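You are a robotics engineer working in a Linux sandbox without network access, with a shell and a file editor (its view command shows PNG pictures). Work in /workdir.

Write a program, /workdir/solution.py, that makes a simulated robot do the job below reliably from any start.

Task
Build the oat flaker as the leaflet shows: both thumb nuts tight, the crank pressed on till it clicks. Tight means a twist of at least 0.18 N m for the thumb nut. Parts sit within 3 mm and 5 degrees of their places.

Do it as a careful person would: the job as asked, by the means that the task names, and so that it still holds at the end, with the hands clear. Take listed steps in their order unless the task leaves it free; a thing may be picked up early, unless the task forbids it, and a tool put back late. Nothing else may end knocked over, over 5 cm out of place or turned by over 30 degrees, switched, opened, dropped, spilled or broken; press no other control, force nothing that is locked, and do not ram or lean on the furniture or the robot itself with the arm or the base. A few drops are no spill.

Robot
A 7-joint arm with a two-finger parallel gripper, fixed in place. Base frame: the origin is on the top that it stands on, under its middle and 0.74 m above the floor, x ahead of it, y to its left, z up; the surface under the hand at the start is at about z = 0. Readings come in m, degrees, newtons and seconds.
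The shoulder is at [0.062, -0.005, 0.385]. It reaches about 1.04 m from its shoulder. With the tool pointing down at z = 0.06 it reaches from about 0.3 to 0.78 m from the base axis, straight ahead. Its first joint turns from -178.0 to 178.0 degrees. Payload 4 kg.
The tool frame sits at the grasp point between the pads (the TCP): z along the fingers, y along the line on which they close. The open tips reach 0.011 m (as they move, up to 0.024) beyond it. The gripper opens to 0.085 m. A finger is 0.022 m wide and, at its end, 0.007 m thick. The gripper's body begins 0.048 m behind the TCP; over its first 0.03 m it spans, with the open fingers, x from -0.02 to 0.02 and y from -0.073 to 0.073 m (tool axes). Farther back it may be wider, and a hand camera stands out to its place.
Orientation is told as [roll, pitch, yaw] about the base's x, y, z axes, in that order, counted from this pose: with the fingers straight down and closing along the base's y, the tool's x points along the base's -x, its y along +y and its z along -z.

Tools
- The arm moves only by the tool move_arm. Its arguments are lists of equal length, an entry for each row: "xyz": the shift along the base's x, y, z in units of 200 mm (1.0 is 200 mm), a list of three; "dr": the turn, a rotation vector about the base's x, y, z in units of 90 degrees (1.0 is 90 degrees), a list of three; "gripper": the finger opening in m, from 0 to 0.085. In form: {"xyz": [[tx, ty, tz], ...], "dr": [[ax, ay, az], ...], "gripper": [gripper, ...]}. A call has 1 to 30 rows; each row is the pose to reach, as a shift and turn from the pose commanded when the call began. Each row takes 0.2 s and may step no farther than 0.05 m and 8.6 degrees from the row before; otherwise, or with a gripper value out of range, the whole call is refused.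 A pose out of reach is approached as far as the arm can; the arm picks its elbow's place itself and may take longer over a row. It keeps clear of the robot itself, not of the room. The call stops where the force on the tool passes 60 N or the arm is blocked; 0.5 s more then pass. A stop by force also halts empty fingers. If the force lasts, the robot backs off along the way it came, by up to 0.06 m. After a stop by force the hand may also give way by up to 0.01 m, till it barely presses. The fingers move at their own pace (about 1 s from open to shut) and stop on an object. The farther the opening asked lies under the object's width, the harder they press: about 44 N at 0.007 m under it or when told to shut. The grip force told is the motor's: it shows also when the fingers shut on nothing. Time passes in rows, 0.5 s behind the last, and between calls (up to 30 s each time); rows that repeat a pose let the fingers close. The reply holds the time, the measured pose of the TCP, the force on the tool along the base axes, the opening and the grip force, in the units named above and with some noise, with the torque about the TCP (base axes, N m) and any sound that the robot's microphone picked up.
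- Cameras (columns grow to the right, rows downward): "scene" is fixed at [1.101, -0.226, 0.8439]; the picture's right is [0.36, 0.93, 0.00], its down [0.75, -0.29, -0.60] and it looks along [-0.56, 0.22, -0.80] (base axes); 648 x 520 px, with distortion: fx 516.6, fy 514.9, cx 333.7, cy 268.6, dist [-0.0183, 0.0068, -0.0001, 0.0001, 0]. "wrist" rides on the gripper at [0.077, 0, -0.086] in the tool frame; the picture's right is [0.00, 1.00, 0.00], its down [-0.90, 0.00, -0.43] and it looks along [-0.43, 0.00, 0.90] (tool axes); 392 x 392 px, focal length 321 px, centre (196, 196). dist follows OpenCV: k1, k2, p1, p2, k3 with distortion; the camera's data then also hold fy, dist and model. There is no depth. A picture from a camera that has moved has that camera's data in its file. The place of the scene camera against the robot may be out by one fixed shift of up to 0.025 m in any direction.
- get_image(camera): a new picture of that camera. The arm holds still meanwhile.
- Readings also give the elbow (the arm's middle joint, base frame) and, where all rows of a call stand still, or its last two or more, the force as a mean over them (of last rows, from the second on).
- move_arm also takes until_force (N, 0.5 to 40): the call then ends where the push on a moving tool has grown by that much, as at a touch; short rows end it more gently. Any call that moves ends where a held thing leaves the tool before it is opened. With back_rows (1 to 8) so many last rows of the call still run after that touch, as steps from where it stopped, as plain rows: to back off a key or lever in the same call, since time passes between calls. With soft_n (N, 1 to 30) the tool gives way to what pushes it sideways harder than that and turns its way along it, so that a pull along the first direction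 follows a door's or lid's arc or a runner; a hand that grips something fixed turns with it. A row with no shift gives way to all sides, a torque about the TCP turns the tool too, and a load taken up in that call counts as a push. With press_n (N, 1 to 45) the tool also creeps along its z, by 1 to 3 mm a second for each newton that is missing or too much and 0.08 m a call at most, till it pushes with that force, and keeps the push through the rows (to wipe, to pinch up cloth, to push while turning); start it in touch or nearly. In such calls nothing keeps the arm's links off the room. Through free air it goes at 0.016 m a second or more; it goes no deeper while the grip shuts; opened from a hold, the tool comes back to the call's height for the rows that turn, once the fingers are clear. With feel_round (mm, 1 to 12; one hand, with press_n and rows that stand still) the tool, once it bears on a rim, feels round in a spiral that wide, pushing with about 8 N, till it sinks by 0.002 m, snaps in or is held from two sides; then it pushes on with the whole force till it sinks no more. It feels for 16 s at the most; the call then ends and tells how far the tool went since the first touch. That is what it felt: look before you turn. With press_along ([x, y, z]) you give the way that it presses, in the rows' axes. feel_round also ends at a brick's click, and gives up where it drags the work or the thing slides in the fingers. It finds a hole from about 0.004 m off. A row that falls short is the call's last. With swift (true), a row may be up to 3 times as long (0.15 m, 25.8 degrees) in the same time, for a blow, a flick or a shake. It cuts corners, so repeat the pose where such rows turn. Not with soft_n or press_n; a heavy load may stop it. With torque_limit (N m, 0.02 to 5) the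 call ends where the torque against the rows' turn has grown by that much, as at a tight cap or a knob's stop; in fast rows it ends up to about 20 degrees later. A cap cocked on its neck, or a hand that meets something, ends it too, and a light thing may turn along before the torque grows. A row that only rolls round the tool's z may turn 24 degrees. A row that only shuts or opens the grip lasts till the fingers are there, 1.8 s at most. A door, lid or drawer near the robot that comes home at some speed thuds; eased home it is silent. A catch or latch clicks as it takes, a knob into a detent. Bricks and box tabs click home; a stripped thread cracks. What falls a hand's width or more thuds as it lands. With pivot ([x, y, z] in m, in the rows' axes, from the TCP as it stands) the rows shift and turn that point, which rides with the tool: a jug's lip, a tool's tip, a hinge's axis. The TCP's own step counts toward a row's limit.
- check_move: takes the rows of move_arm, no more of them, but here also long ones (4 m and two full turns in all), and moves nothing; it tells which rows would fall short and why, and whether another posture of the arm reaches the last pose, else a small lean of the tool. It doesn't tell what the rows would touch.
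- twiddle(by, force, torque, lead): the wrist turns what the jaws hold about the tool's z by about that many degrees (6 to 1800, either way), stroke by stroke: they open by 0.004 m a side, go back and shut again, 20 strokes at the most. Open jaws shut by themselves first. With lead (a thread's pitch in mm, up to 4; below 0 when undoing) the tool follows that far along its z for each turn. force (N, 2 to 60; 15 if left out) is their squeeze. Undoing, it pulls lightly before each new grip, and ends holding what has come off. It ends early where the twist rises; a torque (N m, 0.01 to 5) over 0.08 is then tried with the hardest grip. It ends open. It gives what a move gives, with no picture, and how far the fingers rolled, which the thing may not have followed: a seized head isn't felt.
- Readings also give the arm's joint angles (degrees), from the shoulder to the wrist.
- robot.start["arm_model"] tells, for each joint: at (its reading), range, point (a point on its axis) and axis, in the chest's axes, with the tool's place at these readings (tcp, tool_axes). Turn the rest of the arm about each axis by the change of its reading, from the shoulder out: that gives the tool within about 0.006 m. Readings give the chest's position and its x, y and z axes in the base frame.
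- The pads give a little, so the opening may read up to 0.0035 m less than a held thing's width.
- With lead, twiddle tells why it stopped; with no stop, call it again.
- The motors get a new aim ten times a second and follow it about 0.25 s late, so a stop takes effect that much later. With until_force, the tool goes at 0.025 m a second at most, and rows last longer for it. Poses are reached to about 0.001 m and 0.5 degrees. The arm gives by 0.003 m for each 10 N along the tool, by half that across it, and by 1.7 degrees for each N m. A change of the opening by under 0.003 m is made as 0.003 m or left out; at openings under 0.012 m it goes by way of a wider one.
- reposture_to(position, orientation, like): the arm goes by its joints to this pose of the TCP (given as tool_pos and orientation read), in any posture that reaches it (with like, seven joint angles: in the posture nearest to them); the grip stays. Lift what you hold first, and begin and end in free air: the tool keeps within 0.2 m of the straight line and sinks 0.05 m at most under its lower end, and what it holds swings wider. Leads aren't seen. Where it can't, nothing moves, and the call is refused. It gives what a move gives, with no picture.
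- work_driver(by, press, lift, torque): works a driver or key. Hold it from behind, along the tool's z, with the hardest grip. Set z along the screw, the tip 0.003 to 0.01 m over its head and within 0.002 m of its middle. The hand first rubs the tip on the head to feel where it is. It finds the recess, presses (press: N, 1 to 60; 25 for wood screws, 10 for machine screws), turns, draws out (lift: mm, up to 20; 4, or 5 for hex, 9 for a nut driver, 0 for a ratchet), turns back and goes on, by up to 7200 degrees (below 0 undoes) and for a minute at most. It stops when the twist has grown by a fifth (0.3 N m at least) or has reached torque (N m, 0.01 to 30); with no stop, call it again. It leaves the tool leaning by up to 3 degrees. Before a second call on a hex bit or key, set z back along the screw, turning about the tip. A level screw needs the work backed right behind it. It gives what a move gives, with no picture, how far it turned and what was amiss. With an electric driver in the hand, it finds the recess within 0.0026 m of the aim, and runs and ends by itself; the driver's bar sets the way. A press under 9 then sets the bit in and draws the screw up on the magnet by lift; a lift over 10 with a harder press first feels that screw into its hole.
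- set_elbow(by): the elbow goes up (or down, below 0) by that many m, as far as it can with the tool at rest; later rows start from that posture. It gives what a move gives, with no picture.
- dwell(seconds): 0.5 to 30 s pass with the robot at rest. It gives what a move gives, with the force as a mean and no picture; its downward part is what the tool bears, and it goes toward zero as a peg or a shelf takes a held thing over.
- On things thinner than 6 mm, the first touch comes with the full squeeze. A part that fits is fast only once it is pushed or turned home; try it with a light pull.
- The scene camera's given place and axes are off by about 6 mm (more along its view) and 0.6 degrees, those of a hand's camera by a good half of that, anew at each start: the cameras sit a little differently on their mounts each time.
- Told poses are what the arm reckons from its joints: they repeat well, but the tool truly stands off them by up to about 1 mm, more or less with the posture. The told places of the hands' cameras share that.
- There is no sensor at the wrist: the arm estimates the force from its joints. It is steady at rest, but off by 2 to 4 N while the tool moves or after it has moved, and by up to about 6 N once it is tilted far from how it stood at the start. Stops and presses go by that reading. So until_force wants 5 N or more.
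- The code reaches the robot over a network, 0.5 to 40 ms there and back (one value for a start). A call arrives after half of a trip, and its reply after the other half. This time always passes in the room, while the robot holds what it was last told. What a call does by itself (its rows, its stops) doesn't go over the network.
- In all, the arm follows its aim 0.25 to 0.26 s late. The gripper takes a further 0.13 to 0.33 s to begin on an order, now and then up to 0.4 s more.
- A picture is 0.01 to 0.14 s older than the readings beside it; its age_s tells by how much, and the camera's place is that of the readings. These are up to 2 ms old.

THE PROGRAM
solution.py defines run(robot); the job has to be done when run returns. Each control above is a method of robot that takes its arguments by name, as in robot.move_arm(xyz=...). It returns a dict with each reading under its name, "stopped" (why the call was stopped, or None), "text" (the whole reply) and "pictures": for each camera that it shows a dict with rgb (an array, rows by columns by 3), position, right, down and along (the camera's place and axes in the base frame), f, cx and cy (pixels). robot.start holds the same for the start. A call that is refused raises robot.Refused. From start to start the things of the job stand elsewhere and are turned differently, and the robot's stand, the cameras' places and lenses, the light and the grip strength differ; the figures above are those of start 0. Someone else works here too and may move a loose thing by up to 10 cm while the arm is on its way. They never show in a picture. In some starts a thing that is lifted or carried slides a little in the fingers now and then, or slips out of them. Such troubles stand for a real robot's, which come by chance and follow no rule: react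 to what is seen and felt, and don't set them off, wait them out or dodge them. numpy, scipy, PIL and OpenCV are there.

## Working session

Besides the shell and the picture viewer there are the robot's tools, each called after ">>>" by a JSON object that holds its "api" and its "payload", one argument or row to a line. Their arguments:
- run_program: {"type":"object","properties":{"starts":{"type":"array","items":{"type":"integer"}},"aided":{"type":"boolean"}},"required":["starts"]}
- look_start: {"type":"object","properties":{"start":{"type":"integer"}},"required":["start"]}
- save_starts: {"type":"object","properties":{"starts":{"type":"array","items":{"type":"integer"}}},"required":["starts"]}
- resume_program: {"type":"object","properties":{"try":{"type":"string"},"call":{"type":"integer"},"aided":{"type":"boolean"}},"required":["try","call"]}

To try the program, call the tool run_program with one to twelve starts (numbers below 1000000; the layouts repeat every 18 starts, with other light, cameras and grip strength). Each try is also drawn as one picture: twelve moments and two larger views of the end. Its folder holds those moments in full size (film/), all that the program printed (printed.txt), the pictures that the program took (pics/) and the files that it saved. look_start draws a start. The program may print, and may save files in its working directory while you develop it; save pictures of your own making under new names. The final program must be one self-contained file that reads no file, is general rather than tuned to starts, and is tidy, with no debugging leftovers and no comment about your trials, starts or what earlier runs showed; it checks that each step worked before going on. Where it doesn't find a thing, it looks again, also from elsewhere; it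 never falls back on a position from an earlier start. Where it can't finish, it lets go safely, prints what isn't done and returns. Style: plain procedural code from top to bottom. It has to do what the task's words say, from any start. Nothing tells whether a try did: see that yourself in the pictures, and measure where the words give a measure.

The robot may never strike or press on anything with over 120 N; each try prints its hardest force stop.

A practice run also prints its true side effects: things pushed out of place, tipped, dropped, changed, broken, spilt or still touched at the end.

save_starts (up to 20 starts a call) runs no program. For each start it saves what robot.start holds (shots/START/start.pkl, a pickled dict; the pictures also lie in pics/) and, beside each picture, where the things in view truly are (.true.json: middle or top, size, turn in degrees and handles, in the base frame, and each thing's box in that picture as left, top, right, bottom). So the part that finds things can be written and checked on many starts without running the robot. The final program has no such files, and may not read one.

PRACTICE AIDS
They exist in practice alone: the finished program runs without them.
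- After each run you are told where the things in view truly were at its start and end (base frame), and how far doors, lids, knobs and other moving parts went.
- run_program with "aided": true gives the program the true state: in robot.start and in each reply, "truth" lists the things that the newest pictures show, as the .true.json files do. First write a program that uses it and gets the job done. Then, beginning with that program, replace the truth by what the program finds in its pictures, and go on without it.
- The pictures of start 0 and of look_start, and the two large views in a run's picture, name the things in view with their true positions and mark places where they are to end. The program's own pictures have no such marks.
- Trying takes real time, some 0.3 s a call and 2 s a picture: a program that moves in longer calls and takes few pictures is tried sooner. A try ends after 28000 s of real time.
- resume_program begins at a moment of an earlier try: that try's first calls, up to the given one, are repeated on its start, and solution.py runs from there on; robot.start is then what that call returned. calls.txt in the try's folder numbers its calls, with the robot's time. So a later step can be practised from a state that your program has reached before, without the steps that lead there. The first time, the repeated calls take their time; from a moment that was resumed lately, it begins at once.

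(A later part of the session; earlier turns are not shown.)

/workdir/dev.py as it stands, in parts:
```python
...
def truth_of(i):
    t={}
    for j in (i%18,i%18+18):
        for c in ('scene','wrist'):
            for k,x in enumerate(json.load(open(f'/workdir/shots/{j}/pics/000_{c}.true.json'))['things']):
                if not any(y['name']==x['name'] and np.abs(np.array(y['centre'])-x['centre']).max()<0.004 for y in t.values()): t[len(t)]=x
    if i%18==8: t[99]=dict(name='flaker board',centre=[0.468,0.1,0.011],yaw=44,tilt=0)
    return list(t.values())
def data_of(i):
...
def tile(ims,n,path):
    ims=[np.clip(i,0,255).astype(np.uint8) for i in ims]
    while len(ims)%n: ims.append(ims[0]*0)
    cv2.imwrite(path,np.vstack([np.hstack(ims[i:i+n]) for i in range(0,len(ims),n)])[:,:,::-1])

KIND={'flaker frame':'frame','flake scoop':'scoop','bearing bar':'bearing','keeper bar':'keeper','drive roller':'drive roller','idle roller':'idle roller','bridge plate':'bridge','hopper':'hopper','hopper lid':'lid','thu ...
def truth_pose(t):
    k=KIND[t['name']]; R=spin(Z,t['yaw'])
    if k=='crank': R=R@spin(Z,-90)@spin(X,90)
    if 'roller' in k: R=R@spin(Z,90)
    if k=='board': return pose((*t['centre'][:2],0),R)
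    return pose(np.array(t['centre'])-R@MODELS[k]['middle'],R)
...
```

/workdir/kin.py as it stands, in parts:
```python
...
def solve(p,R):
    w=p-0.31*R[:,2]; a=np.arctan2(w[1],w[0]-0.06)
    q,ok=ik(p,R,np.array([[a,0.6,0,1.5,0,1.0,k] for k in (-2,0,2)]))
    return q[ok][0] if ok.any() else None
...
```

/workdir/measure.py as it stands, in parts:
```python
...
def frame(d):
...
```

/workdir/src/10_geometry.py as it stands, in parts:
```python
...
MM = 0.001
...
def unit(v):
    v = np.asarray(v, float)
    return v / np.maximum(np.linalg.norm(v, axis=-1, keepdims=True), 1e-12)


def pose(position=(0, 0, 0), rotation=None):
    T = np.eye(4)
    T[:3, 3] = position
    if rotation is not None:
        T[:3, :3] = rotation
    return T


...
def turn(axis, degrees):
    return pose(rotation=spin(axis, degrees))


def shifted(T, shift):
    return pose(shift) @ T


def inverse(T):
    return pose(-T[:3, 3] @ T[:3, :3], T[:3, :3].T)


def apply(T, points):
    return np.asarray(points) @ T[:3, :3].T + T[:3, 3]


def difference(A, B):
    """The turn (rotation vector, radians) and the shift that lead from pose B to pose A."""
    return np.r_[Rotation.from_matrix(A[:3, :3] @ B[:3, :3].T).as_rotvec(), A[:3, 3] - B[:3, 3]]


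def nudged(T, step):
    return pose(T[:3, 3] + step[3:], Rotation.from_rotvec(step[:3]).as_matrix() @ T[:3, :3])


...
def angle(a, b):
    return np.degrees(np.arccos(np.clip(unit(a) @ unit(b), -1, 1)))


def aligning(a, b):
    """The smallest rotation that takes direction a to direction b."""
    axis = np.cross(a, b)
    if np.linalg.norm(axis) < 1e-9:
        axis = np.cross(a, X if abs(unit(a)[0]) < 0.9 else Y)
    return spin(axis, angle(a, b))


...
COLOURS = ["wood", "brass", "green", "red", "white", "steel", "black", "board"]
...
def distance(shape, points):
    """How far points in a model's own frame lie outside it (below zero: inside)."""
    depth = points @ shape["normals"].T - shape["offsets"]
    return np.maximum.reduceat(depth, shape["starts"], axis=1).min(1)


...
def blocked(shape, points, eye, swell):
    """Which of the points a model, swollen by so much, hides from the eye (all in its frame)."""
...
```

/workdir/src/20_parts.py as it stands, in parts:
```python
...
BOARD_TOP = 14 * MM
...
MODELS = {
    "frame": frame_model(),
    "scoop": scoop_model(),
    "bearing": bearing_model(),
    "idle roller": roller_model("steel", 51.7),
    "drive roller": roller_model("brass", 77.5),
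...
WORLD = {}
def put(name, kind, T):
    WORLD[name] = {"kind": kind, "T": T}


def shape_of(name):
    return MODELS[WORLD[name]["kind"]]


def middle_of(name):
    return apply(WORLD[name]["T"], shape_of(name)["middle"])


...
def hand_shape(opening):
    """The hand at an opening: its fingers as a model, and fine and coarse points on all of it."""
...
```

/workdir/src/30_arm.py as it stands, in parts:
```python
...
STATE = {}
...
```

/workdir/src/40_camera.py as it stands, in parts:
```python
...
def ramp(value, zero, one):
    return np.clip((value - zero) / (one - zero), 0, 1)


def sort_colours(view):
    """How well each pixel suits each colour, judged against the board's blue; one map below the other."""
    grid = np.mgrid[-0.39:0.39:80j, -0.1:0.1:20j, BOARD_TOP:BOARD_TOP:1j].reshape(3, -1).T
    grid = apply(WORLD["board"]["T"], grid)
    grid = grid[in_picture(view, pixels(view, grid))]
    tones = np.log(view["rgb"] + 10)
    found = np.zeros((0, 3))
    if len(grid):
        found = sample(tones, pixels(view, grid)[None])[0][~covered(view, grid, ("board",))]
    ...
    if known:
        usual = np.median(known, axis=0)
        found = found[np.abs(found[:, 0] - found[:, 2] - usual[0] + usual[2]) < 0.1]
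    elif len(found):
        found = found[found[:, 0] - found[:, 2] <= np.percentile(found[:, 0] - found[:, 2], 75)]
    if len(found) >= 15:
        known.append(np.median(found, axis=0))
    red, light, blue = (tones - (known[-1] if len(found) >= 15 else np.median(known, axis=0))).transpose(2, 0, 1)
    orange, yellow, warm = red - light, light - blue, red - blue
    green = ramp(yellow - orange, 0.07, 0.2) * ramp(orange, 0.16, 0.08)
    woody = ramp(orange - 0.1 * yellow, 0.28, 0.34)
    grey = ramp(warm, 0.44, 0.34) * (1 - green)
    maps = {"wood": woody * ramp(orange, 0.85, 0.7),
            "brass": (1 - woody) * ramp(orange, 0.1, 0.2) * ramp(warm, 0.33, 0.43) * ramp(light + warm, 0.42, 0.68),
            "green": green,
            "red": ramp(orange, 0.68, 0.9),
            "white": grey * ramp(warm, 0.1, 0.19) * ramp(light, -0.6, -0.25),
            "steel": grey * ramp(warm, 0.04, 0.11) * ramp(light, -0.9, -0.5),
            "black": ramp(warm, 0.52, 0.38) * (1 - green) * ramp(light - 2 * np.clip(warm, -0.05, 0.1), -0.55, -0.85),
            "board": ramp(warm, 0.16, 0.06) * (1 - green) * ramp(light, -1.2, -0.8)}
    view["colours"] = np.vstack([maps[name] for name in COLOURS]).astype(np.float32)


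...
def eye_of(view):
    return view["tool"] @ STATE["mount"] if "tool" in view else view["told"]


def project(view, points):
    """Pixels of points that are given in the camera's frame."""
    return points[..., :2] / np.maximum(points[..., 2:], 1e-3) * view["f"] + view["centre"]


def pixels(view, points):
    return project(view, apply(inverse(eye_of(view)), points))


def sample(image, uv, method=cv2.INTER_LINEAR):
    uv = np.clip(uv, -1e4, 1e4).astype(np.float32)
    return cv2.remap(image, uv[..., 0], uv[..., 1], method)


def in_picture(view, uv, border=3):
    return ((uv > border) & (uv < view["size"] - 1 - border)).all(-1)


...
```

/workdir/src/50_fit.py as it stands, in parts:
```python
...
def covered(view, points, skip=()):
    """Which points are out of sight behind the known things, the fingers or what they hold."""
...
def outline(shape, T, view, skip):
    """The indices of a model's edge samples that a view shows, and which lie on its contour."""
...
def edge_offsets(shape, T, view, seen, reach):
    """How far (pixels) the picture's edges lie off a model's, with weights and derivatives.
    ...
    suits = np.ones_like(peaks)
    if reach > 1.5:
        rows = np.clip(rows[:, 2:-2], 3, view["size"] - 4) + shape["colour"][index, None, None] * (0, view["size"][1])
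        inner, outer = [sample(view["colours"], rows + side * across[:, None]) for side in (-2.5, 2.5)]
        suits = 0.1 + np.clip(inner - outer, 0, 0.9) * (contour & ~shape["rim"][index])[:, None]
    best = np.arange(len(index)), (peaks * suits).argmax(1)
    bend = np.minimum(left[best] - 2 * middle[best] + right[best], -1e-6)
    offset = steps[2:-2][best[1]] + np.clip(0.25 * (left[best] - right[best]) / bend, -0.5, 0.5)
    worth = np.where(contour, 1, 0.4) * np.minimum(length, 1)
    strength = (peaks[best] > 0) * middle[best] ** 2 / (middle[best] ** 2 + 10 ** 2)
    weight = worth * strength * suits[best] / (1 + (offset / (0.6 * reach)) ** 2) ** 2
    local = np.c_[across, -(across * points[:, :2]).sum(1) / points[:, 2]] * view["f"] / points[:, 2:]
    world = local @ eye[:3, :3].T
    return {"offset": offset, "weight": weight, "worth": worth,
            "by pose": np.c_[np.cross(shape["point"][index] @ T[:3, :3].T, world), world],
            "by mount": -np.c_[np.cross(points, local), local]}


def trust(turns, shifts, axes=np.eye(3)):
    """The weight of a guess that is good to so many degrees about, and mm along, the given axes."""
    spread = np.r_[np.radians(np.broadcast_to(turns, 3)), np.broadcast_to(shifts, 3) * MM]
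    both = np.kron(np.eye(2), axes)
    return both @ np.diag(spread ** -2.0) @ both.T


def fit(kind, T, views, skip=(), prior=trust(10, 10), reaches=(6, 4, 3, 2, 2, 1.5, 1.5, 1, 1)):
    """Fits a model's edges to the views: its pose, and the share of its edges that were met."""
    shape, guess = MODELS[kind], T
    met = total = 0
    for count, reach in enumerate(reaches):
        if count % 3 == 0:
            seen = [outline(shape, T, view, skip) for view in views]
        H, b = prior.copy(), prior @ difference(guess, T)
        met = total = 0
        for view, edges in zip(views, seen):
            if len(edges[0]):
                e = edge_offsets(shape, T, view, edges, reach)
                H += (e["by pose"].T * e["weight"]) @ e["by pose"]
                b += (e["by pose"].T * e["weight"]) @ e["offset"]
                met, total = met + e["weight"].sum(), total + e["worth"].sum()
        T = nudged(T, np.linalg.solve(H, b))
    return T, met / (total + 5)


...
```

View /workdir/tmp/a.png

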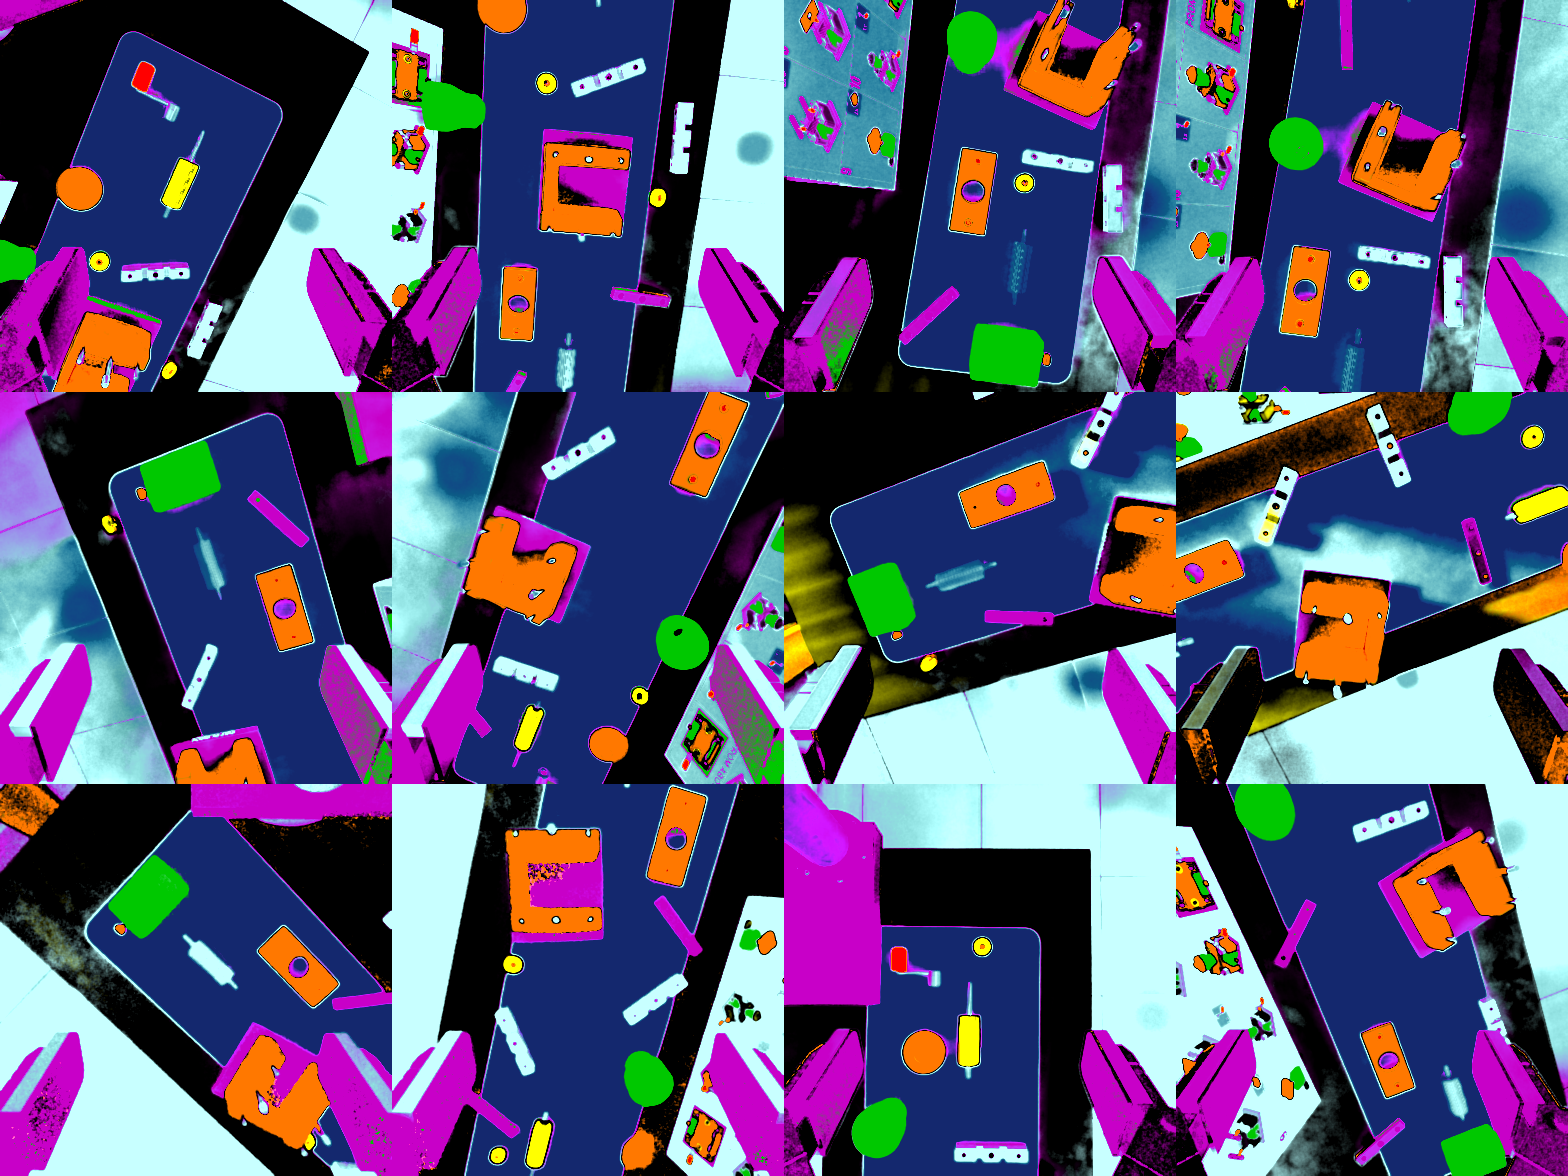

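```bash
cd /workdir && python - <<'E'
s=open('src/40_camera.py').read()
a=s.index('def sort_colours'); b=s.index('    orange, yellow, warm')
s=s[:a]+'''def board_tones(view, tones):
    """The board's own colour round each pixel of a view: it tells the light that falls there."""
    grid = np.mgrid[-0.4:0.4:81j, -0.1:0.1:21j, BOARD_TOP:BOARD_TOP:1j].reshape(3, -1).T
    grid = apply(WORLD["board"]["T"], grid)
    uv = pixels(view, grid)
    found = sample(tones, uv[None])[0]
    tint = found[:, :2] - found[:, 1:]
    good = in_picture(view, uv) & ~covered(view, grid, ("board",))
    known = STATE.setdefault("board tones", [])
    usual = np.median(known or found[good], axis=0)
    good &= np.abs(tint - (usual[:2] - usual[1:])).max(1) < 0.13
    if good.sum() < 15:
        return usual
    known.append(np.median(found[good], axis=0))
    good &= found[:, 1] > known[-1][1] - 0.7
    cells = np.pad(np.where(good[:, None], found, np.nan).reshape(81, 21, 3), ((5, 5), (5, 5), (0, 0)), constant_values=np.nan)
    windows = np.lib.stride_tricks.sliding_window_view(cells, (11, 11), (0, 1)).reshape(81, 21, 3, -1)
    local = np.nanmedian(np.concatenate([windows, np.tile(known[-1][:, None], (81, 21, 1, 12))], axis=3), axis=3)
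    eye = inverse(WORLD["board"]["T"]) @ eye_of(view)
    rays = rays_of(view) @ eye[:3, :3].T
    at = eye[:2, 3] + rays[..., :2] * (eye[2, 3] - BOARD_TOP) / np.maximum(-rays[..., 2:], 0.05)
    return sample(local.astype(np.float32), np.clip((at + (0.4, 0.1)) / 0.01, 0, (80, 20))[..., ::-1])


def sort_colours(view):
    """How well each pixel suits each colour, judged against the board's blue; one map below the other."""
    tones = np.log(view["rgb"] + 10)
    red, light, blue = (tones - board_tones(view, tones)).transpose(2, 0, 1)
'''+s[b:]
s=s.replace('''def sample(image''','''def rays_of(view):
    """The direction of each pixel in the camera's frame."""
    uv = np.stack(np.meshgrid(*map(np.arange, view["size"])), -1)
    return np.dstack([(uv - view["centre"]) / view["f"], np.ones(uv.shape[:2])])


def sample(image''')
s=s.replace('''"steel": grey * ramp(warm, 0.04, 0.11)''','''"steel": grey * ramp(warm + 0.1 * np.clip(light, 0, 0.3), 0.035, 0.095)''')
open('src/40_camera.py','w').write(s)

s=open('src/50_fit.py').read()
s=s[:s.index('def fit(')]+'''def adjust(things, views, reaches, calibrate=False):
    """Moves things (kind, T, prior, skip), and the camera's mount if asked, until the edges agree.

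    Each view may stand a little off its told place. Notes the share of each contour that was met."""
    slack = np.zeros((len(views), 3))
    guesses = [thing["T"] for thing in things]
    first = 6 + slack.size
    for count, reach in enumerate(reaches):
        H = np.diag(np.r_[np.zeros(6), np.full(slack.size, (0.6 * MM) ** -2), np.zeros(6 * len(things))])
        H[:6, :6] = trust(1, 5) if calibrate else trust(1e-5, 1e-5)
        b = -H.diagonal() * np.r_[np.zeros(6), slack.ravel(), np.zeros(6 * len(things))]
        for k, thing in enumerate(things):
            shape, own = MODELS[thing["kind"]], slice(first + 6 * k, first + 6 * k + 6)
            H[own, own], b[own] = thing["prior"], thing["prior"] @ difference(guesses[k], thing["T"])
            if count % 3 == 0:
                thing["seen"] = [outline(shape, thing["T"], view, thing["skip"]) for view in views]
            met = total = 0
            for j, (view, seen) in enumerate(zip(views, thing["seen"])):
                if len(seen[0]):
                    e = edge_offsets(shape, shifted(thing["T"], slack[j]), view, seen, reach)
                    J = np.c_[e["by mount"], e["by pose"][:, 3:], e["by pose"]]
                    columns = np.r_[0:6, 6 + 3 * j:9 + 3 * j, own]
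                    H[np.ix_(columns, columns)] += (J.T * e["weight"]) @ J
                    b[columns] += (J.T * e["weight"]) @ e["offset"]
                    met, total = met + e["met"], total + e["total"]
            thing["met"] = met / (total + 3)
        step = np.linalg.solve(H, b)
        slack += step[6:first].reshape(-1, 3)
        if calibrate:
            STATE["mount"] = STATE["mount"] @ nudged(pose(), step[:6])
        for thing, own in zip(things, step[first:].reshape(-1, 6)):
            thing["T"] = nudged(thing["T"], own)


def colouring(kind, T, views, skip):
    """How well the faces of a model that the views show have their colours, from 0 to 1."""
    shape = MODELS[kind]
    points, areas, colours = shape["patches"]
    good = total = 0
    for view in views:
        eye = apply(inverse(T), eye_of(view)[:3, 3])
        uv = pixels(view, apply(T, points))
        size = (unit(eye - points) * unit(areas)).sum(1).clip(0) * in_picture(view, uv)
        size *= ~blocked(shape, points, eye, -0.3 * MM) & ~covered(view, apply(T, points), skip)
        good += size @ sample(view["colours"], (uv + colours[:, None] * (0, view["size"][1]))[None])[0]
        total += size.sum()
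    return good / (total + 1)


def fit(kind, T, views, skip=(), prior=trust(10, 10), reaches=(6, 4, 3, 2, 2, 1.5, 1.5, 1, 1)):
    """Fits a model to the views: its pose, and how well edges and colours agree, from 0 to 1."""
    thing = {"kind": kind, "T": T, "prior": prior, "skip": skip}
    adjust([thing], views, reaches)
    return thing["T"], thing["met"] * min(1, colouring(kind, thing["T"], views, skip) / 0.6)


def calibrate(views, names):
    """Finds how the camera truly sits on the hand, together with the poses of the named things."""
    things = [dict(WORLD[name], prior=trust(5, 8), skip=(name,)) for name in names]
    adjust(things, views, (6, 5, 4, 3, 2, 2, 1.5, 1.5, 1.5, 1, 1, 1), calibrate=True)
    for name, thing in zip(names, things):
        WORLD[name]["T"] = thing["T"]
'''
s=s.replace('''"weight": weight, "worth": worth,
''','''"weight": weight, "total": worth.sum(),
            "met": worth @ (ramp(np.abs(offset), 1.5, 0.6) * ramp(middle[best], 2, 7) * (peaks[best] > 0)),
''').replace("np.where(contour, 1, 0.4)","np.where(contour, 1, 0.3)")
open('src/50_fit.py','w').write(s)
E
cat > src/60_search.py <<'E'


# ---------------------------------------------------------------- finding things

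# The directions of a part that may point down when it lies at rest; the usual one comes first.
UNDERSIDES = {"frame": [-Z], "scoop": [-Z, X, -X, Z], "bearing": [-Z, X, Z, Y], "keeper": [-Z, X, Y],
              "idle roller": [-Z], "drive roller": [-Z], "bridge": [-Z], "nut": [-Z, X, Z],
              "hopper": [-Z, unit([1, 0, -0.45]), Z], "lid": [-Z, unit([0.7, 0, 0.7])], "crank": [-Y, Y]}
MAIN_COLOUR = {"frame": "wood", "hopper": "green", "scoop": "green", "crank": "red", "drive roller": "brass",
               "bridge": "wood", "lid": "wood", "nut": "brass", "keeper": "black", "bearing": "white",
               "idle roller": "steel"}
RANDOM = np.random.default_rng(0)


def evidence(view, colour, skip):
    """The colour maps from -1 (against) to 1 (for), and 0 where something else is known to be."""
    free = np.zeros(view["size"][::-1], np.uint8)
    free[2:-2, 2:-2] = 1
    known = [(MODELS[thing["kind"]], thing["T"]) for name, thing in WORLD.items()
             if thing["kind"] in MAIN_COLOUR and name not in skip]
    for shape, T in known + [(hand_shape(view["opening"])["model"], view["tool"]), *view["holding"]]:
        for s in shape["solids"] * (id(shape) not in skip):
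            corners = apply(inverse(eye_of(view)) @ T, s["corners"])
            if corners[:, 2].max() > 0.02:
                corners[:, 2] = corners[:, 2].clip(0.02)
                cv2.fillConvexPoly(free, cv2.convexHull(np.round(project(view, corners)).astype(np.int32)), 0)
    maps = view["colours"].reshape(len(COLOURS), *free.shape)
    maps = (2 * np.maximum(maps, maps[COLOURS.index(colour)]) - 1) * cv2.erode(free, np.ones((3, 3)))
    return cv2.GaussianBlur(maps.reshape(view["colours"].shape), (0, 0), 1)


def silhouette_scores(shape, turns, middles, views, maps):
    """For many poses at once: the evidence within a model's silhouette, less that of a seam round it."""
    points, areas, colours = shape["patches"]
    grow = 1 + 0.008 / np.ptp(shape["corners"], axis=0)
    points = np.vstack([points - shape["middle"], (points - shape["middle"]) * grow])
    areas, colours = np.vstack([areas, areas * grow.prod() / grow]), np.tile(colours, 2)
    signs = np.repeat([1.7, -0.7], len(points) // 2)
    scores, total = np.zeros(len(turns)), 0
    for view, image in zip(views, maps):
        back = inverse(eye_of(view))
        R = (back[:3, :3] @ turns).transpose(0, 2, 1).astype(np.float32)
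        at = points.astype(np.float32) @ R + apply(back, middles)[:, None].astype(np.float32)
        size = np.maximum(0, -np.einsum("nij,nij->ni", areas.astype(np.float32) @ R, at)) / at[..., 2].clip(0.05)
        uv = np.clip(project(view, at), 0, view["size"] - 1) + colours[:, None] * (0, view["size"][1])
        scores += (size * sample(image, uv)) @ signs
        total += size[:, signs > 0].sum(1).mean()
    return scores / total


def floor_gap(kind, T):
    """How far a part floats over the board or the table (below zero: how deep it sinks in)."""
    points = apply(T, MODELS[kind]["skin"])
    over = distance(MODELS["board"], apply(inverse(WORLD["board"]["T"]), points))
    return min(points[:, 2].min(), over.min())


def search(kind, underside, centre, spread, views, maps, lean=10, count=200):
    """The pose, about so far from a centre and with that side down, whose silhouette suits best."""
    shape = MODELS[kind]
    level = Rotation.from_matrix(aligning(underside, -Z))
    turns = Rotation.from_rotvec(np.linspace(0, 360, count)[:, None] * Z, degrees=True) * level
    middles, wobble = np.tile(centre, (count, 1)), np.array([lean, lean, 14.0])
    for _ in range(9):
        kept = (np.arange(count) >= 10)[:, None]
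        turns = Rotation.from_rotvec(RANDOM.normal(size=(count, 3)) * wobble * kept, degrees=True) * turns
        middles = middles + RANDOM.normal(size=(count, 3)) * spread * kept
        scores = silhouette_scores(shape, turns.as_matrix(), middles, views, maps)
        best = np.argsort(-scores)[np.arange(count) % 20]
        turns, middles, spread, wobble = turns[best], middles[best], 0.72 * spread, 0.78 * wobble
    R = turns[0].as_matrix()
    return pose(middles[0] - R @ shape["middle"], R), scores[best[0]]


def views_of(point, views):
    """The last few of the views that have the point in them."""
    return [view for view in views if in_picture(view, pixels(view, point), 0)][-5:]


def recognise(name, kind, centre, views, spread=0.01):
    """Tries each way that a part may lie near a point: the best pose and its quality."""
    views = views_of(centre, views)
    if len(views) < 2:
        return None, 0
    maps = [evidence(view, MAIN_COLOUR[kind], (name,)) for view in views]
    lean = 1.5 if kind == "frame" else 10
    found = [search(kind, underside, centre, spread, views, maps, lean) for underside in UNDERSIDES[kind]]
    guesses = [T for T, score in found if score > max(0.05, 0.6 * max(s for _, s in found))]
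    about = pose(MODELS[kind]["middle"] * (1, 1, 0))
    if kind == "frame":
        guesses += [T @ turn(Z, a) for T in guesses for a in (90, 180, 270)]
    elif kind in ("drive roller", "bearing", "scoop"):
        about = pose(MODELS[kind]["middle"]) if kind == "bearing" else pose()
        guesses += [T @ about @ turn(Y if kind == "bearing" else Z, 180) @ inverse(about) for T in guesses]
    best = (None, 0)
    for rank, T in enumerate(guesses):
        T, quality = fit(kind, T, views, (name,))
        floating = floor_gap(kind, T)
        quality *= 1 - 0.3 * ramp(floating, -1.5 * MM, -5 * MM) - 0.1 * ramp(floating, 1.5 * MM, 5 * MM) * (kind != "bridge")
        if quality > best[1]:
            best = (T, quality)
    return best


def likely_places(name, kind, views, count):
    """Where on and round the board the views agree that a part's colour is."""
    shape, cell = MODELS[kind], 0.004
    us, vs = np.meshgrid(np.arange(-0.62, 0.62, cell), np.arange(-0.3, 0.3, cell))
    grid = apply(WORLD["board"]["T"], np.dstack([us, vs, np.full(us.shape, BOARD_TOP + min(shape["radius"] / 2, 0.05) - 0.006)]))
    votes, voters = np.zeros(us.shape), np.full(us.shape, 0.5)
    for view in views:
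        image = np.vsplit(evidence(view, MAIN_COLOUR[kind], (name,)), len(COLOURS))[COLOURS.index(MAIN_COLOUR[kind])]
        vote = sample(image, pixels(view, grid))
        votes, voters = votes + vote.clip(0), voters + np.abs(vote)
    size = {"frame": 0.035, "hopper": 0.015, "scoop": 0.018, "bridge": 0.015, "lid": 0.015}.get(kind, 0.007) / cell
    share = votes / voters
    peaks = cv2.GaussianBlur(share, (0, 0), size) - 0.8 * cv2.GaussianBlur(share, (0, 0), 2.5 * size)
    for other in ("leaflet", "stand"):
        if other in WORLD:
            peaks[distance(shape_of(other), apply(inverse(WORLD[other]["T"]), grid.reshape(-1, 3))).reshape(us.shape) < 0] = 0
    places = []
    while len(places) < count and peaks.max() > 0.06:
        places.append(grid.reshape(-1, 3)[peaks.argmax()])
        peaks[np.linalg.norm(grid - places[-1], axis=2) < max(0.03, 0.8 * shape["radius"])] = 0
    return places


def find(name, kind, views):
    """Searches the views for a part; notes it if it is there."""
    best = (None, 0)
    for place in likely_places(name, kind, views, 5):
        T, quality = recognise(name, kind, place, views)
        if quality > best[1]:
            best = (T, quality)
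        if quality > 0.7:
            break
    if best[1] > 0.4:
        put(name, kind, best[0])
    return best[1]


def find_fixtures(views):
    """The board's exact pose, and the leaflet that stands along one of its sides."""
    level = trust((0.01, 0.01, 5), (50, 50, 0.01))
    board = WORLD["board"]["T"]
    maps = [evidence(view, "board", ()) for view in views]
    T = search("board", -Z, apply(board, MODELS["board"]["middle"]), 0.02 * (X + Y), views, maps, 0)[0]
    WORLD["board"]["T"] = board = fit("board", T, views, ("board",), level, (12, 8, 6, 4, 3, 2, 1.5))[0]
    maps = [evidence(view, "white", ()) for view in views]
    best = (None, -1)
    for side, along, out in itertools.product((0, 180), np.arange(-0.12, 0.13, 0.04), (0.165, 0.195, 0.225)):
        T = board @ turn(Z, side) @ pose((along, out, 0))
        score = fit("leaflet", T, views, ("leaflet",), level, (12, 8, 5))
        score = fit("leaflet", score[0], views, ("leaflet",), level, (3, 2, 1.5))
        if score[1] > best[1]:
            best = score
    put("leaflet", "leaflet", best[0])
    return best[1]


PARTS = [("frame", "frame"), ("scoop", "scoop"), ("hopper", "hopper"), ("crank", "crank"),
         ("drive roller", "drive roller"), ("bridge", "bridge"), ("lid", "lid"), ("nut 1", "nut"), ("nut 2", "nut"),
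         ("keeper 1", "keeper"), ("keeper 2", "keeper"), ("bearing 1", "bearing"), ("bearing 2", "bearing"),
         ("idle roller", "idle roller")]
E
cat > t1.py <<'E'
exec(open('dev.py').read())
import sys
out={}
for i in eval(sys.argv[1]):
    d=data_of(i); t0=time.time(); views=d['survey']
    tr=truth_of(i)
    ql=find_fixtures(views); t1=time.time()-t0
    for v in views: sort_colours(v)
    msg=''
    for n in ('board','leaflet'):
        t=[t for t in tr if KIND[t['name']]==n]
        if t: msg+=f" {n} {np.linalg.norm(middle_of(n)[:2]-t[0]['centre'][:2])*1e3:.0f}mm {(np.degrees(np.arctan2(WORLD[n]['T'][1,0],WORLD[n]['T'][0,0]))-t[0]['yaw']+90)%180-90:.0f}d"
    msg+=f' q{ql:.2f}\n   '
    for name,kind in PARTS:
        q=find(name,kind,views)
        if name not in WORLD: msg+=f' **{name} MISSING {q:.2f}**'; continue
        t=min([t for t in tr if KIND[t['name']]==kind],key=lambda t:np.linalg.norm(middle_of(name)-t['centre']))
        e=np.linalg.norm(middle_of(name)-t['centre'])*1e3; tilt=angle(WORLD[name]['T'][:3,2],Z)
        if kind=='keeper': tilt=min(tilt,180-tilt)
        bad=e>7 or (abs(tilt-t['tilt'])>12 and 'roller' not in kind and kind!='crank')
        if kind in('frame','scoop','drive roller'): bad|=angle(WORLD[name]['T'][:3,0],truth_pose(t)[:3,0])>8
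        msg+=f" {name[:3]}{q:.2f}"+(f"(**{e:.0f}mm {tilt:.0f}/{t['tilt']}**)" if bad else '')
    print(i,f'{t1:.0f}s {time.time()-t0:.0f}s',msg,flush=True)
    out[i]=dict(WORLD)
E
(timeout 550 python t1.py 'range(0,18,2)' > tmp/o1 2>&1 & timeout 550 python t1.py 'range(1,18,2)' > tmp/o2 2>&1; wait); cat tmp/o1 tmp/o2
```

```text
0 3s 22s  board 1mm -0d leaflet 591mm 3d q0.84
    fra0.84 sco0.59(**7mm 3/0**) hop0.89 cra0.84 dri0.65 bri0.91 lid0.70 nut0.72 nut0.74(**596mm 82/35**) kee0.89 kee0.69 bea0.79 bea0.70(**230mm 163/0**) idl0.51
2 2s 20s  board 3mm -0d leaflet 3mm -0d q0.91
    fra0.62 sco0.58 hop0.71 cra0.42 dri0.57(**8mm 14/90**) bri0.83 lid0.61(**8mm 3/0**) nut0.62(**6mm 62/0**) nut0.41(**9mm 140/0**) kee0.74 kee0.58(**9mm 5/0**) bea0.76 bea0.75 idl0.57
4 3s 28s  board 8mm 0d leaflet 8mm 0d q0.62
    fra0.59(**10mm 2/2**) sco0.88(**240mm 116/0**) hop0.60(**9mm 2/0**) cra0.58(**13mm 72/90**) dri0.77 bri0.87(**9mm 4/0**) lid0.77 nut0.57(**9mm 153/0**) nut0.42(**14mm 21/0**) kee0.64(**11mm 9/0**) kee0.61(**286mm 32/0**) bea0.73(**7mm 2/0**) bea0.84(**8mm 1/0**) idl0.45(**8mm 14/90**)
6 3s 12s  board 6mm -0d leaflet 8mm -0d q0.74
    fra0.91 sco0.70(**6mm 178/0**) hop0.93(**7mm 1/0**) cra0.68(**7mm 79/90**) dri0.71 bri0.95(**8mm 1/0**) lid0.77 nut0.87 nut0.56(**17mm 87/90**) kee0.87(**9mm 2/0**) kee0.56(**8mm 14/16**) bea0.81(**7mm 2/0**) bea0.82(**12mm 2/0**) idl0.75(**8mm 18/90**)
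8 3s 13s  board 4mm 0d leaflet 7mm 1d q0.93
    fra0.90 sco0.76(**3mm 177/0**) hop0.85 cra0.54 dri0.82 bri0.91 lid0.74 nut0.70(**6mm 22/0**) nut0.73(**4mm 23/0**) kee0.87 kee0.84 bea0.83 bea0.83(**7mm 7/0**) idl0.68
10 3s 18s  board 5mm -0d leaflet 3mm 0d q0.90
    fra0.86 sco0.74(**8mm 175/0**) hop0.87 cra0.67 dri0.87 bri0.86 lid0.78 nut0.68(**8mm 94/90**) nut0.58(**7mm 31/0**) kee0.74 kee0.92 bea0.74 bea0.71(**7mm 3/0**) idl0.68(**468mm 11/90**)
12 3s 21s  board 2mm -0d q0.89
    fra0.93 sco0.57(**13mm 174/0**) hop0.95 cra0.58 dri0.89 bri0.88 lid0.81 nut0.68(**4mm 17/0**) nut0.57(**8mm 50/0**) kee0.98 kee0.99 bea0.80 bea0.67(**5mm 178/0**) idl0.70
14 3s 18s  board 5mm -0d leaflet 3mm -0d q0.91
    fra0.81(**9mm 0/0**) sco0.74 hop0.80(**9mm 1/0**) cra0.57(**16mm 75/90**) dri0.79 bri0.91(**8mm 1/0**) lid0.77(**8mm 1/0**) nut0.53(**11mm 127/0**) **nut 2 MISSING 0.00** kee0.77(**11mm 1/0**) kee0.87(**8mm 16/17**) bea0.71(**10mm 2/0**) bea0.75(**12mm 1/0**) idl0.63(**12mm 3/90**)
16 3s 33s  board 43mm 1d leaflet 4mm -0d q0.83
    fra0.57 sco0.53(**18mm 164/0**) hop0.68(**9mm 1/0**) cra0.51(**7mm 94/90**) dri0.64(**8mm 22/90**) bri0.83 lid0.66(**9mm 3/0**) nut0.53(**9mm 10/0**) nut0.43(**12mm 19/180**) kee0.65(**8mm 9/0**) kee0.52(**10mm 53/0**) bea0.68(**9mm 9/0**) bea0.66(**275mm 71/0**) idl0.42
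1 3s 20s  board 4mm 0d leaflet 10mm 0d q0.73
    fra0.89 sco0.61(**13mm 173/0**) hop0.94 cra0.72 dri0.89 bri0.94 lid0.84 nut0.78(**5mm 21/0**) nut0.65(**7mm 29/0**) kee0.96 kee0.89 bea0.92 bea0.89(**4mm 179/0**) idl0.81
3 2s 15s  board 2mm 0d leaflet 581mm -4d q0.83
    fra0.96 sco0.71(**15mm 1/0**) hop0.97 cra0.56(**49mm 122/90**) dri0.91 bri0.98 lid0.84 nut0.92 nut0.90 kee0.99 kee0.92 bea0.89 bea0.96 idl0.85
5 3s 29s  board 1mm 0d leaflet 1mm -0d q0.92
    fra0.66 sco0.61(**18mm 169/0**) hop0.66 cra0.56(**9mm 89/90**) dri0.64(**8mm 27/90**) bri0.91 lid0.64(**8mm 2/0**) nut0.73(**236mm 92/0**) nut0.64 kee0.65(**8mm 16/16**) **keeper 2 MISSING 0.36** bea0.61 bea0.60(**10mm 177/0**) idl0.48(**8mm 23/90**)
7 3s 15s  board 2mm -0d leaflet 4mm 0d q0.88
    fra0.72 sco0.76(**5mm 176/0**) hop0.76(**9mm 2/0**) cra0.71(**9mm 82/90**) dri0.73(**8mm 16/90**) bri0.87(**7mm 3/0**) lid0.73(**11mm 4/0**) nut0.72 nut0.52(**12mm 35/0**) kee0.79(**11mm 6/0**) kee0.78(**6mm 81/0**) bea0.79(**9mm 2/0**) bea0.73 idl0.75
9 3s 27s  board 33mm -1d leaflet 589mm -1d q0.91
    fra0.77 sco0.59(**15mm 176/0**) hop0.65 cra0.68(**7mm 78/90**) dri0.78 bri0.81 lid0.75 nut0.58(**10mm 120/0**) nut0.54(**4mm 42/0**) kee0.76(**3mm 15/0**) kee0.70 bea0.70 bea0.65(**7mm 10/0**) idl0.50(**8mm 18/90**)
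11 3s 23s  board 7mm -0d leaflet 4mm -0d q0.75
    fra0.87(**8mm 0/0**) sco0.64(**11mm 162/0**) hop0.88(**8mm 2/0**) cra0.60(**8mm 93/90**) dri0.89(**8mm 17/90**) **bridge MISSING 0.27** lid0.69(**8mm 31/30**) nut0.75(**7mm 22/0**) nut0.67(**19mm 72/90**) kee0.92(**7mm 0/0**) kee0.71(**15mm 5/0**) bea0.81(**9mm 4/0**) bea0.65(**19mm 2/0**) idl0.66(**12mm 9/90**)
13 2s 31s  board 42mm 0d leaflet 6mm 0d q0.93
    fra0.67(**7mm 0/0**) sco0.59(**15mm 178/0**) hop0.68(**9mm 1/0**) cra0.56(**13mm 96/90**) dri0.63(**11mm 23/90**) bri0.72(**11mm 4/0**) lid0.58(**8mm 7/0**) nut0.64(**10mm 41/39**) nut0.50(**11mm 85/90**) kee0.68(**13mm 6/0**) kee0.67(**18mm 9/0**) bea0.71(**7mm 1/0**) bea0.66(**145mm 60/0**) idl0.53(**10mm 21/90**)
15 3s 27s  board 1mm 0d leaflet 0mm 0d q0.94
    fra0.75 sco0.53(**9mm 4/0**) hop0.66 cra0.50 dri0.62 bri0.92 lid0.61 nut0.64(**2mm 27/0**) nut0.46(**6mm 36/0**) kee0.64 kee0.63(**5mm 16/0**) bea0.71 bea0.81(**2mm 80/0**) idl0.55
17 3s 30s  board 6mm -0d q0.77
    fra0.64(**8mm 0/0**) sco0.47(**5mm 162/0**) hop0.66(**8mm 2/0**) cra0.60(**12mm 112/90**) dri0.64(**9mm 12/90**) bri0.86(**7mm 5/0**) lid0.57(**9mm 32/31**) nut0.49(**11mm 29/0**) nut0.52(**8mm 15/0**) kee0.74(**7mm 0/0**) kee0.67(**10mm 15/0**) bea0.86(**6mm 80/0**) bea0.78 idl0.65
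```

```bash
cd /workdir && python - <<'E'
s=open('src/60_search.py').read()
a=s.index('def recognise('); b=s.index('def likely_places')
s=s[:a]+'''def laid_flat(kind, T):
    """The pose set level on its nearest side, on the board or the table; None if it can't rest so."""
    shape = MODELS[kind]
    if "roller" in kind:
        down = unit(np.cross(X, np.cross(-T[2, :3], X)))
    elif kind == "nut" and abs(T[2, 2]) < 0.7:
        down = unit(-T[2, :3] * (1, 1, 0))
    else:
        down = max(np.vstack([np.eye(3), -np.eye(3)]), key=lambda side: -T[2, :3] @ side)
    if angle(T[:3, :3] @ down, -Z) > 40:
        return None
    R, middle = aligning(T[:3, :3] @ down, -Z) @ T[:3, :3], apply(T, shape["middle"])
    on_board = distance(MODELS["board"], apply(inverse(WORLD["board"]["T"]), [middle * (1, 1, 0) + 5 * MM * Z]))[0] < 0
    T = pose(middle - R @ shape["middle"], R)
    return shifted(T, Z * (BOARD_TOP * on_board - apply(T, shape["corners"])[:, 2].min()))


def best_fit(name, kind, guesses, views):
    """The best of several guesses, each fitted both freely and as lying flat. Likely poses count more."""
    best = (None, 0, 0)
    for guess in guesses:
        fits = [fit(kind, guess, views, (name,))]
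        flat = laid_flat(kind, fits[0][0]) if kind != "frame" else None
        if flat is not None:
            fits.append(fit(kind, flat, views, (name,), trust((0.2, 0.2, 10), (10, 10, 0.2)), (4, 3, 2, 1.5, 1, 1)))
        for rests, (T, quality) in enumerate(fits):
            floating = floor_gap(kind, T)
            usual = angle(T[:3, :3] @ UNDERSIDES[kind][0], -Z) < 45 or (kind == "keeper" and T[2, 2] < -0.7)
            score = quality + 0.08 * rests + 0.08 * usual - 0.25 * ramp(floating, -1 * MM, -5 * MM)
            score -= 0.12 * ramp(floating, 1.5 * MM, 5 * MM) * (kind != "bridge")
            if score > best[2]:
                best = (T, quality, score)
    return best


def recognise(name, kind, centre, views, spread=0.01):
    """Tries each way that a part may lie near a point: the best pose, its quality and its score."""
    views = views_of(centre, views)
    if len(views) < 2:
        return None, 0, 0
    maps = [evidence(view, MAIN_COLOUR[kind], (name,)) for view in views]
    lean = 1.5 if kind == "frame" else 10
    found = [search(kind, underside, centre, spread, views, maps, lean) for underside in UNDERSIDES[kind]]
    guesses = [T for T, score in found if score > max(0.1, 0.65 * max(s for _, s in found))]
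    twins = {"frame": [turn(Z, a) for a in (90, 180, 270)], "drive roller": [turn(Z, 180)], "scoop": [turn(Z, 180)],
             "bearing": [pose(21 * MM * Z) @ turn(Y, 180)], "nut": [pose(17 * MM * Z) @ turn(Y, 180)]}
    return best_fit(name, kind, guesses + [T @ twin for T in guesses for twin in twins.get(kind, ())], views)


'''+s[b:]
a=s.index('def find('); b=s.index('PARTS = ')
s=s[:a]+'''def find(name, kind, views):
    """Searches the views for a part; notes it if it is there."""
    best = (None, 0, 0)
    for place in likely_places(name, kind, views, 5):
        best = max(best, recognise(name, kind, place, views), key=lambda found: found[2])
        if best[1] > 0.8:
            break
    if best[1] > 0.45:
        put(name, kind, best[0])
    return best[1]


LEVEL = trust((0.01, 0.01, 5), (50, 50, 0.01))


def find_board(views):
    guesses = [WORLD["board"]["T"] @ pose(X * along) for along in (-0.03, 0, 0.03)]
    fits = [fit("board", T, views, ("board",), LEVEL, (18, 14, 10, 8, 6, 4, 3, 2, 1.5)) for T in guesses]
    put("board", "board", max(fits, key=lambda found: found[1])[0])
    for view in views:
        sort_colours(view)


def find_leaflet(views):
    """The leaflet stands along one side of the board: the side where green drawings show."""
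    sheet = np.mgrid[-0.2:0.2:60j, 0.19:0.3:20j, 0:0:1j].reshape(3, -1).T
    sheet[:, 2] = 2 * (sheet[:, 1] - 0.19)
    sides = [WORLD["board"]["T"] @ turn(Z, a) for a in (0, 180)]
    green = np.zeros(2)
    for (k, side), view in itertools.product(enumerate(sides), views):
        uv = pixels(view, apply(side, sheet))
        shown = in_picture(view, uv) & ~covered(view, apply(side, sheet))
        green[k] += shown @ sample(view["colours"], (uv + (0, COLOURS.index("green") * view["size"][1]))[None])[0]
    fits = [fit("leaflet", sides[green.argmax()] @ pose((along, out, 0)), views, ("leaflet",), LEVEL, (12, 8, 5, 3, 2, 1.5))
            for along in np.arange(-0.12, 0.13, 0.04) for out in (0.165, 0.195, 0.225)]
    put("leaflet", "leaflet", max(fits, key=lambda found: found[1])[0])


'''+s[b:]
open('src/60_search.py','w').write(s)
s=open('src/50_fit.py').read()
s=s.replace('''    things = [dict(WORLD[name], prior=trust(5, 8), skip=(name,)) for name in names]
    adjust(things, views, (6, 5,''','''    things = [dict(WORLD[name], prior=LEVEL if name == "board" else trust(5, 8), skip=(name,)) for name in names]
    adjust(things, views, (8, 6, 5,''')
open('src/50_fit.py','w').write(s)
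E
cat > t1.py <<'E'
exec(open('dev.py').read())
import sys
def verdict(name,kind,tr,q):
    t=min([t for t in tr if KIND[t['name']]==kind],key=lambda t:np.linalg.norm(middle_of(name)-t['centre']))
    e=np.linalg.norm(middle_of(name)-t['centre'])*1e3; tilt=angle(WORLD[name]['T'][:3,2],Z)
    if kind=='keeper': tilt=min(tilt,180-tilt)
    bad=e>4 or (abs(tilt-t['tilt'])>7 and 'roller' not in kind and kind!='crank')
    if kind in('frame','scoop','drive roller'): bad|=angle(WORLD[name]['T'][:3,0],truth_pose(t)[:3,0])>8
    return f" {name[:3]}{q:.2f}"+(f"(**{e:.0f}mm {tilt:.0f}/{t['tilt']}**)" if bad else '')
for i in eval(sys.argv[1]):
    d=data_of(i); t0=time.time(); views=d['survey']
    tr=truth_of(i)
    find_board(views); find_leaflet(views)
    for n in ('frame','hopper','bridge','lid'): find(n,n,views)
    calibrate(views+d['frame'],[n for n in ('board','frame','hopper','bridge','lid') if n in WORLD]); t1=time.time()-t0
    m1=STATE['mount']
    msg=''
    for n in ('board','leaflet'):
        t=[t for t in tr if KIND[t['name']]==n]
        if t: msg+=f" {n} {np.linalg.norm(middle_of(n)[:2]-t[0]['centre'][:2])*1e3:.0f}mm"
    msg+='\n   '
    for name,kind in PARTS:
        q=find(name,kind,views+d['frame'] if name=='frame' else views)
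        msg+=verdict(name,kind,tr,q) if name in WORLD else f' **{name} MISSING {q:.2f}**'
    calibrate(views+d['frame'],['board']+[n for n,_ in PARTS if n in WORLD])
    msg+='\n    close:'
    for t,vs in d['close']:
        kind=KIND[t['name']]; c=[n for n,k in PARTS if k==kind and n in WORLD]
        if not c: continue
        name=min(c,key=lambda n:np.linalg.norm(middle_of(n)-t['centre']))
        T,q,sc=recognise(name,kind,np.array(t['centre'])+0.003,vs,0.005)
        if T is not None: put(name,kind,T)
        msg+=verdict(name,kind,tr,q)
    print(i,f'{t1:.0f}s {time.time()-t0:.0f}s',np.round(difference(inverse(m1)@STATE['mount'],pose())*[57.3,57.3,57.3,1e3,1e3,1e3],1),msg,flush=True)
    pickle.dump((STATE['mount'],dict(WORLD)),open(f'tmp/w{i}.pkl','wb'))
E
cat > both.sh <<'E'
(timeout 570 python $1 'range(0,18,2)' > tmp/o1 2>&1 & timeout 570 python $1 'range(1,18,2)' > tmp/o2 2>&1; wait); cat tmp/o1 tmp/o2
E
bash both.sh t1.py
```

```text
0 6s 25s [-0.  -0.   0.   0.4 -0.3  0. ]  board 0mm leaflet 3mm
    fra0.91 sco0.80 hop0.93 cra0.88 dri0.90 bri0.98 lid0.92 nut0.92 nut0.95 kee0.96 kee0.99 bea0.93 bea0.97 idl0.89
    close: bea0.31(**3mm 0/90**) kee0.63(**1mm 34/15**) idl0.90 hop0.92 nut0.86 cra0.84
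2 9s 44s [-0.1 -0.  -0.   0.9 -1.  -0.2]  board 1mm leaflet 3mm
    fra0.83 sco0.59 hop0.76 cra0.76 dri0.71 bri0.80(**8mm 0/0**) lid0.85 nut0.66 nut0.61(**6mm 90/0**) kee0.82 kee0.88 bea0.78 bea0.75 idl0.72(**461mm 1/90**)
    close: idl0.68 cra0.72
4 9s 34s [ 0.  -0.   0.  -0.1  0.   0. ]  board 0mm leaflet 7mm
    fra0.85 sco0.73 hop0.87 cra0.82 dri0.76 bri0.86(**8mm 0/0**) lid0.79 nut0.81 nut0.71 kee0.93 kee0.92 bea0.90 bea0.90 idl0.71
    close: idl0.77 cra0.60
6 6s 28s [-0.1 -0.1  0.   0.  -1.1 -0.2]  board 1mm leaflet 8mm
    fra0.74 sco0.76 hop0.93 cra0.51(**240mm 90/90**) dri0.84 bri0.89(**8mm 0/0**) lid0.92 nut0.85 nut0.90 kee0.95 kee0.98 bea0.90 bea0.94 idl0.88
    close: kee0.96 idl0.82 nut0.54(**7mm 0/90**) cra0.88
8 6s 28s [ 0.1  0.   0.  -0.1  0.4 -0. ]  board 1mm leaflet 7mm
    fra0.86 sco0.75 hop0.86 cra0.74 dri0.78 bri0.88(**8mm 0/0**) lid0.78 nut0.91 nut0.79 kee0.88 kee0.94 bea0.88 bea0.85 idl0.67
    close: idl0.31(**9mm 31/90**) lid0.65 cra0.54
10 5s 25s [-0.1 -0.  -0.  -0.  -0.6  0. ]  board 2mm leaflet 3mm
    fra0.83 sco0.68 hop0.91 cra0.80 dri0.84 bri0.82(**8mm 0/0**) lid0.87 nut0.78 nut0.78 kee0.93 kee0.84 bea0.82 bea0.82 idl0.79(**325mm 5/90**)
    close: idl0.88 nut0.79 cra0.80
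12 5s 27s [-0.   0.  -0.   0.4 -0.4 -0.2]  board 0mm
    fra0.90 sco0.78 hop0.95 cra0.88 dri0.81 bri0.86(**8mm 0/0**) lid0.91 nut0.88 nut0.84 kee0.99 kee0.99 bea0.88 bea0.65(**296mm 0/90**) idl0.85
    close: bea0.63 idl0.84 cra0.76
14 4s 20s [ 0.1 -0.   0.   0.1  0.4  0.1]  board 1mm leaflet 3mm
    fra0.86 sco0.70 hop0.93 cra0.46(**5mm 90/90**) dri0.85 bri0.89(**8mm 0/0**) lid0.87 nut0.72 **nut 2 MISSING 0.00** kee0.91 kee0.95 bea0.84 bea0.86 idl0.73(**486mm 2/90**)
    close: kee0.93 idl0.77 cra0.70
16 5s 24s [-0.1 -0.1  0.   0.7 -0.8 -0.2]  board 1mm leaflet 3mm
    fra0.90 sco0.76 hop0.97 cra0.70 dri0.83 bri0.88(**8mm 0/0**) lid0.92 nut0.79 nut0.57(**2mm 0/180**) kee0.95 kee0.96 bea0.92 bea0.84 idl0.75
    close: idl0.72 nut0.55(**1mm 0/180**) cra0.74
1 6s 30s [ 0.   0.   0.  -0.   0.2 -0.1]  board 1mm leaflet 10mm
    fra0.87 sco0.76 hop0.94 cra0.82 dri0.88 bri0.87(**8mm 0/0**) lid0.89 nut0.87 nut0.83 kee0.95 kee0.95 bea0.95 bea0.92 idl0.87
    close: bea0.97 idl0.84 cra0.68
3 6s 23s [-0.  -0.  -0.   0.2 -0.2 -0. ]  board 2mm leaflet 3mm
    fra0.90 sco0.85 hop0.97 cra0.82 dri0.90 bri0.98 lid0.91 nut0.93 nut0.86 kee0.99 kee0.97 bea0.90 bea0.93 idl0.84
    close: bea0.93 idl0.62 nut0.77(**5mm 90/90**) cra0.79
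5 6s 30s [ 0.  -0.   0.  -0.2  0.  -0.2]  board 1mm leaflet 1mm
    fra0.89 sco0.74 hop0.96 cra0.76 dri0.79 bri0.90(**8mm 0/0**) lid0.91 nut0.79 nut0.80 kee0.92 kee0.88 bea0.90 bea0.83 idl0.72
    close: kee0.89 bea0.82 kee0.87 idl0.79 nut0.51(**8mm 0/90**) cra0.80
7 7s 31s [ 0.   0.  -0.   0.  -0.  -0.6]  board 2mm leaflet 4mm
    fra0.48(**5mm 2/0**) sco0.70 hop0.90 cra0.79 dri0.83 bri0.83(**8mm 0/0**) lid0.85 nut0.87 nut0.71 kee0.96 kee0.97 bea0.87 bea0.92 idl0.80
    close: idl0.81 nut0.66 cra0.74
9 9s 50s [-0.  -0.   0.  -0.4 -0.3 -0.1]  board 1mm leaflet 2mm
    fra0.78 sco0.62 hop0.64 cra0.78 dri0.73 bri0.83(**8mm 0/0**) lid0.76 nut0.65 nut0.58 kee0.79 kee0.78 bea0.81 bea0.70 idl0.59
    close: idl0.69 lid0.54 cra0.69
11 6s 24s [-0.   0.  -0.   0.4 -0.5 -0.1]  board 1mm leaflet 7mm
    fra0.42 sco0.68(**4mm 0/0**) hop0.93 cra0.81 dri0.88 bri0.39(**374mm 48/0**) lid0.81 nut0.83 nut0.87(**5mm 90/90**) kee0.95 kee0.91 bea0.90 bea0.86 idl0.86
    close: idl0.82 lid0.63 nut0.85 cra0.80
13 5s 23s [-0.   0.  -0.  -0.2 -0.2  0.1]  board 2mm leaflet 6mm
    fra0.89 sco0.80 hop0.97 cra0.84 dri0.92 bri0.86(**8mm 0/0**) lid0.91 nut0.92 nut0.84 kee0.97 kee0.98 bea0.96 bea0.92 idl0.76
    close: idl0.90 nut0.84 nut0.89 cra0.86
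15 5s 27s [-0.1  0.  -0.  -0.5 -0.6 -0.1]  board 1mm leaflet 1mm
    fra0.85 sco0.70 hop0.93 cra0.80 dri0.86 bri0.88(**8mm 0/0**) lid0.89 nut0.80 nut0.78 kee0.93 kee0.94 bea0.91 bea0.84 idl0.75
    close: idl0.71 cra0.61
17 7s 28s [-0.  -0.  -0.   0.4 -0.5 -0.2]  board 0mm
    fra0.88 sco0.75 hop0.94 cra0.86 dri0.86 bri0.87(**8mm 0/0**) lid0.83 nut0.74 nut0.74 kee0.96 kee0.90 bea0.89 bea0.89 idl0.73
    close: idl0.72 lid0.35(**10mm 0/31**) cra0.79
```

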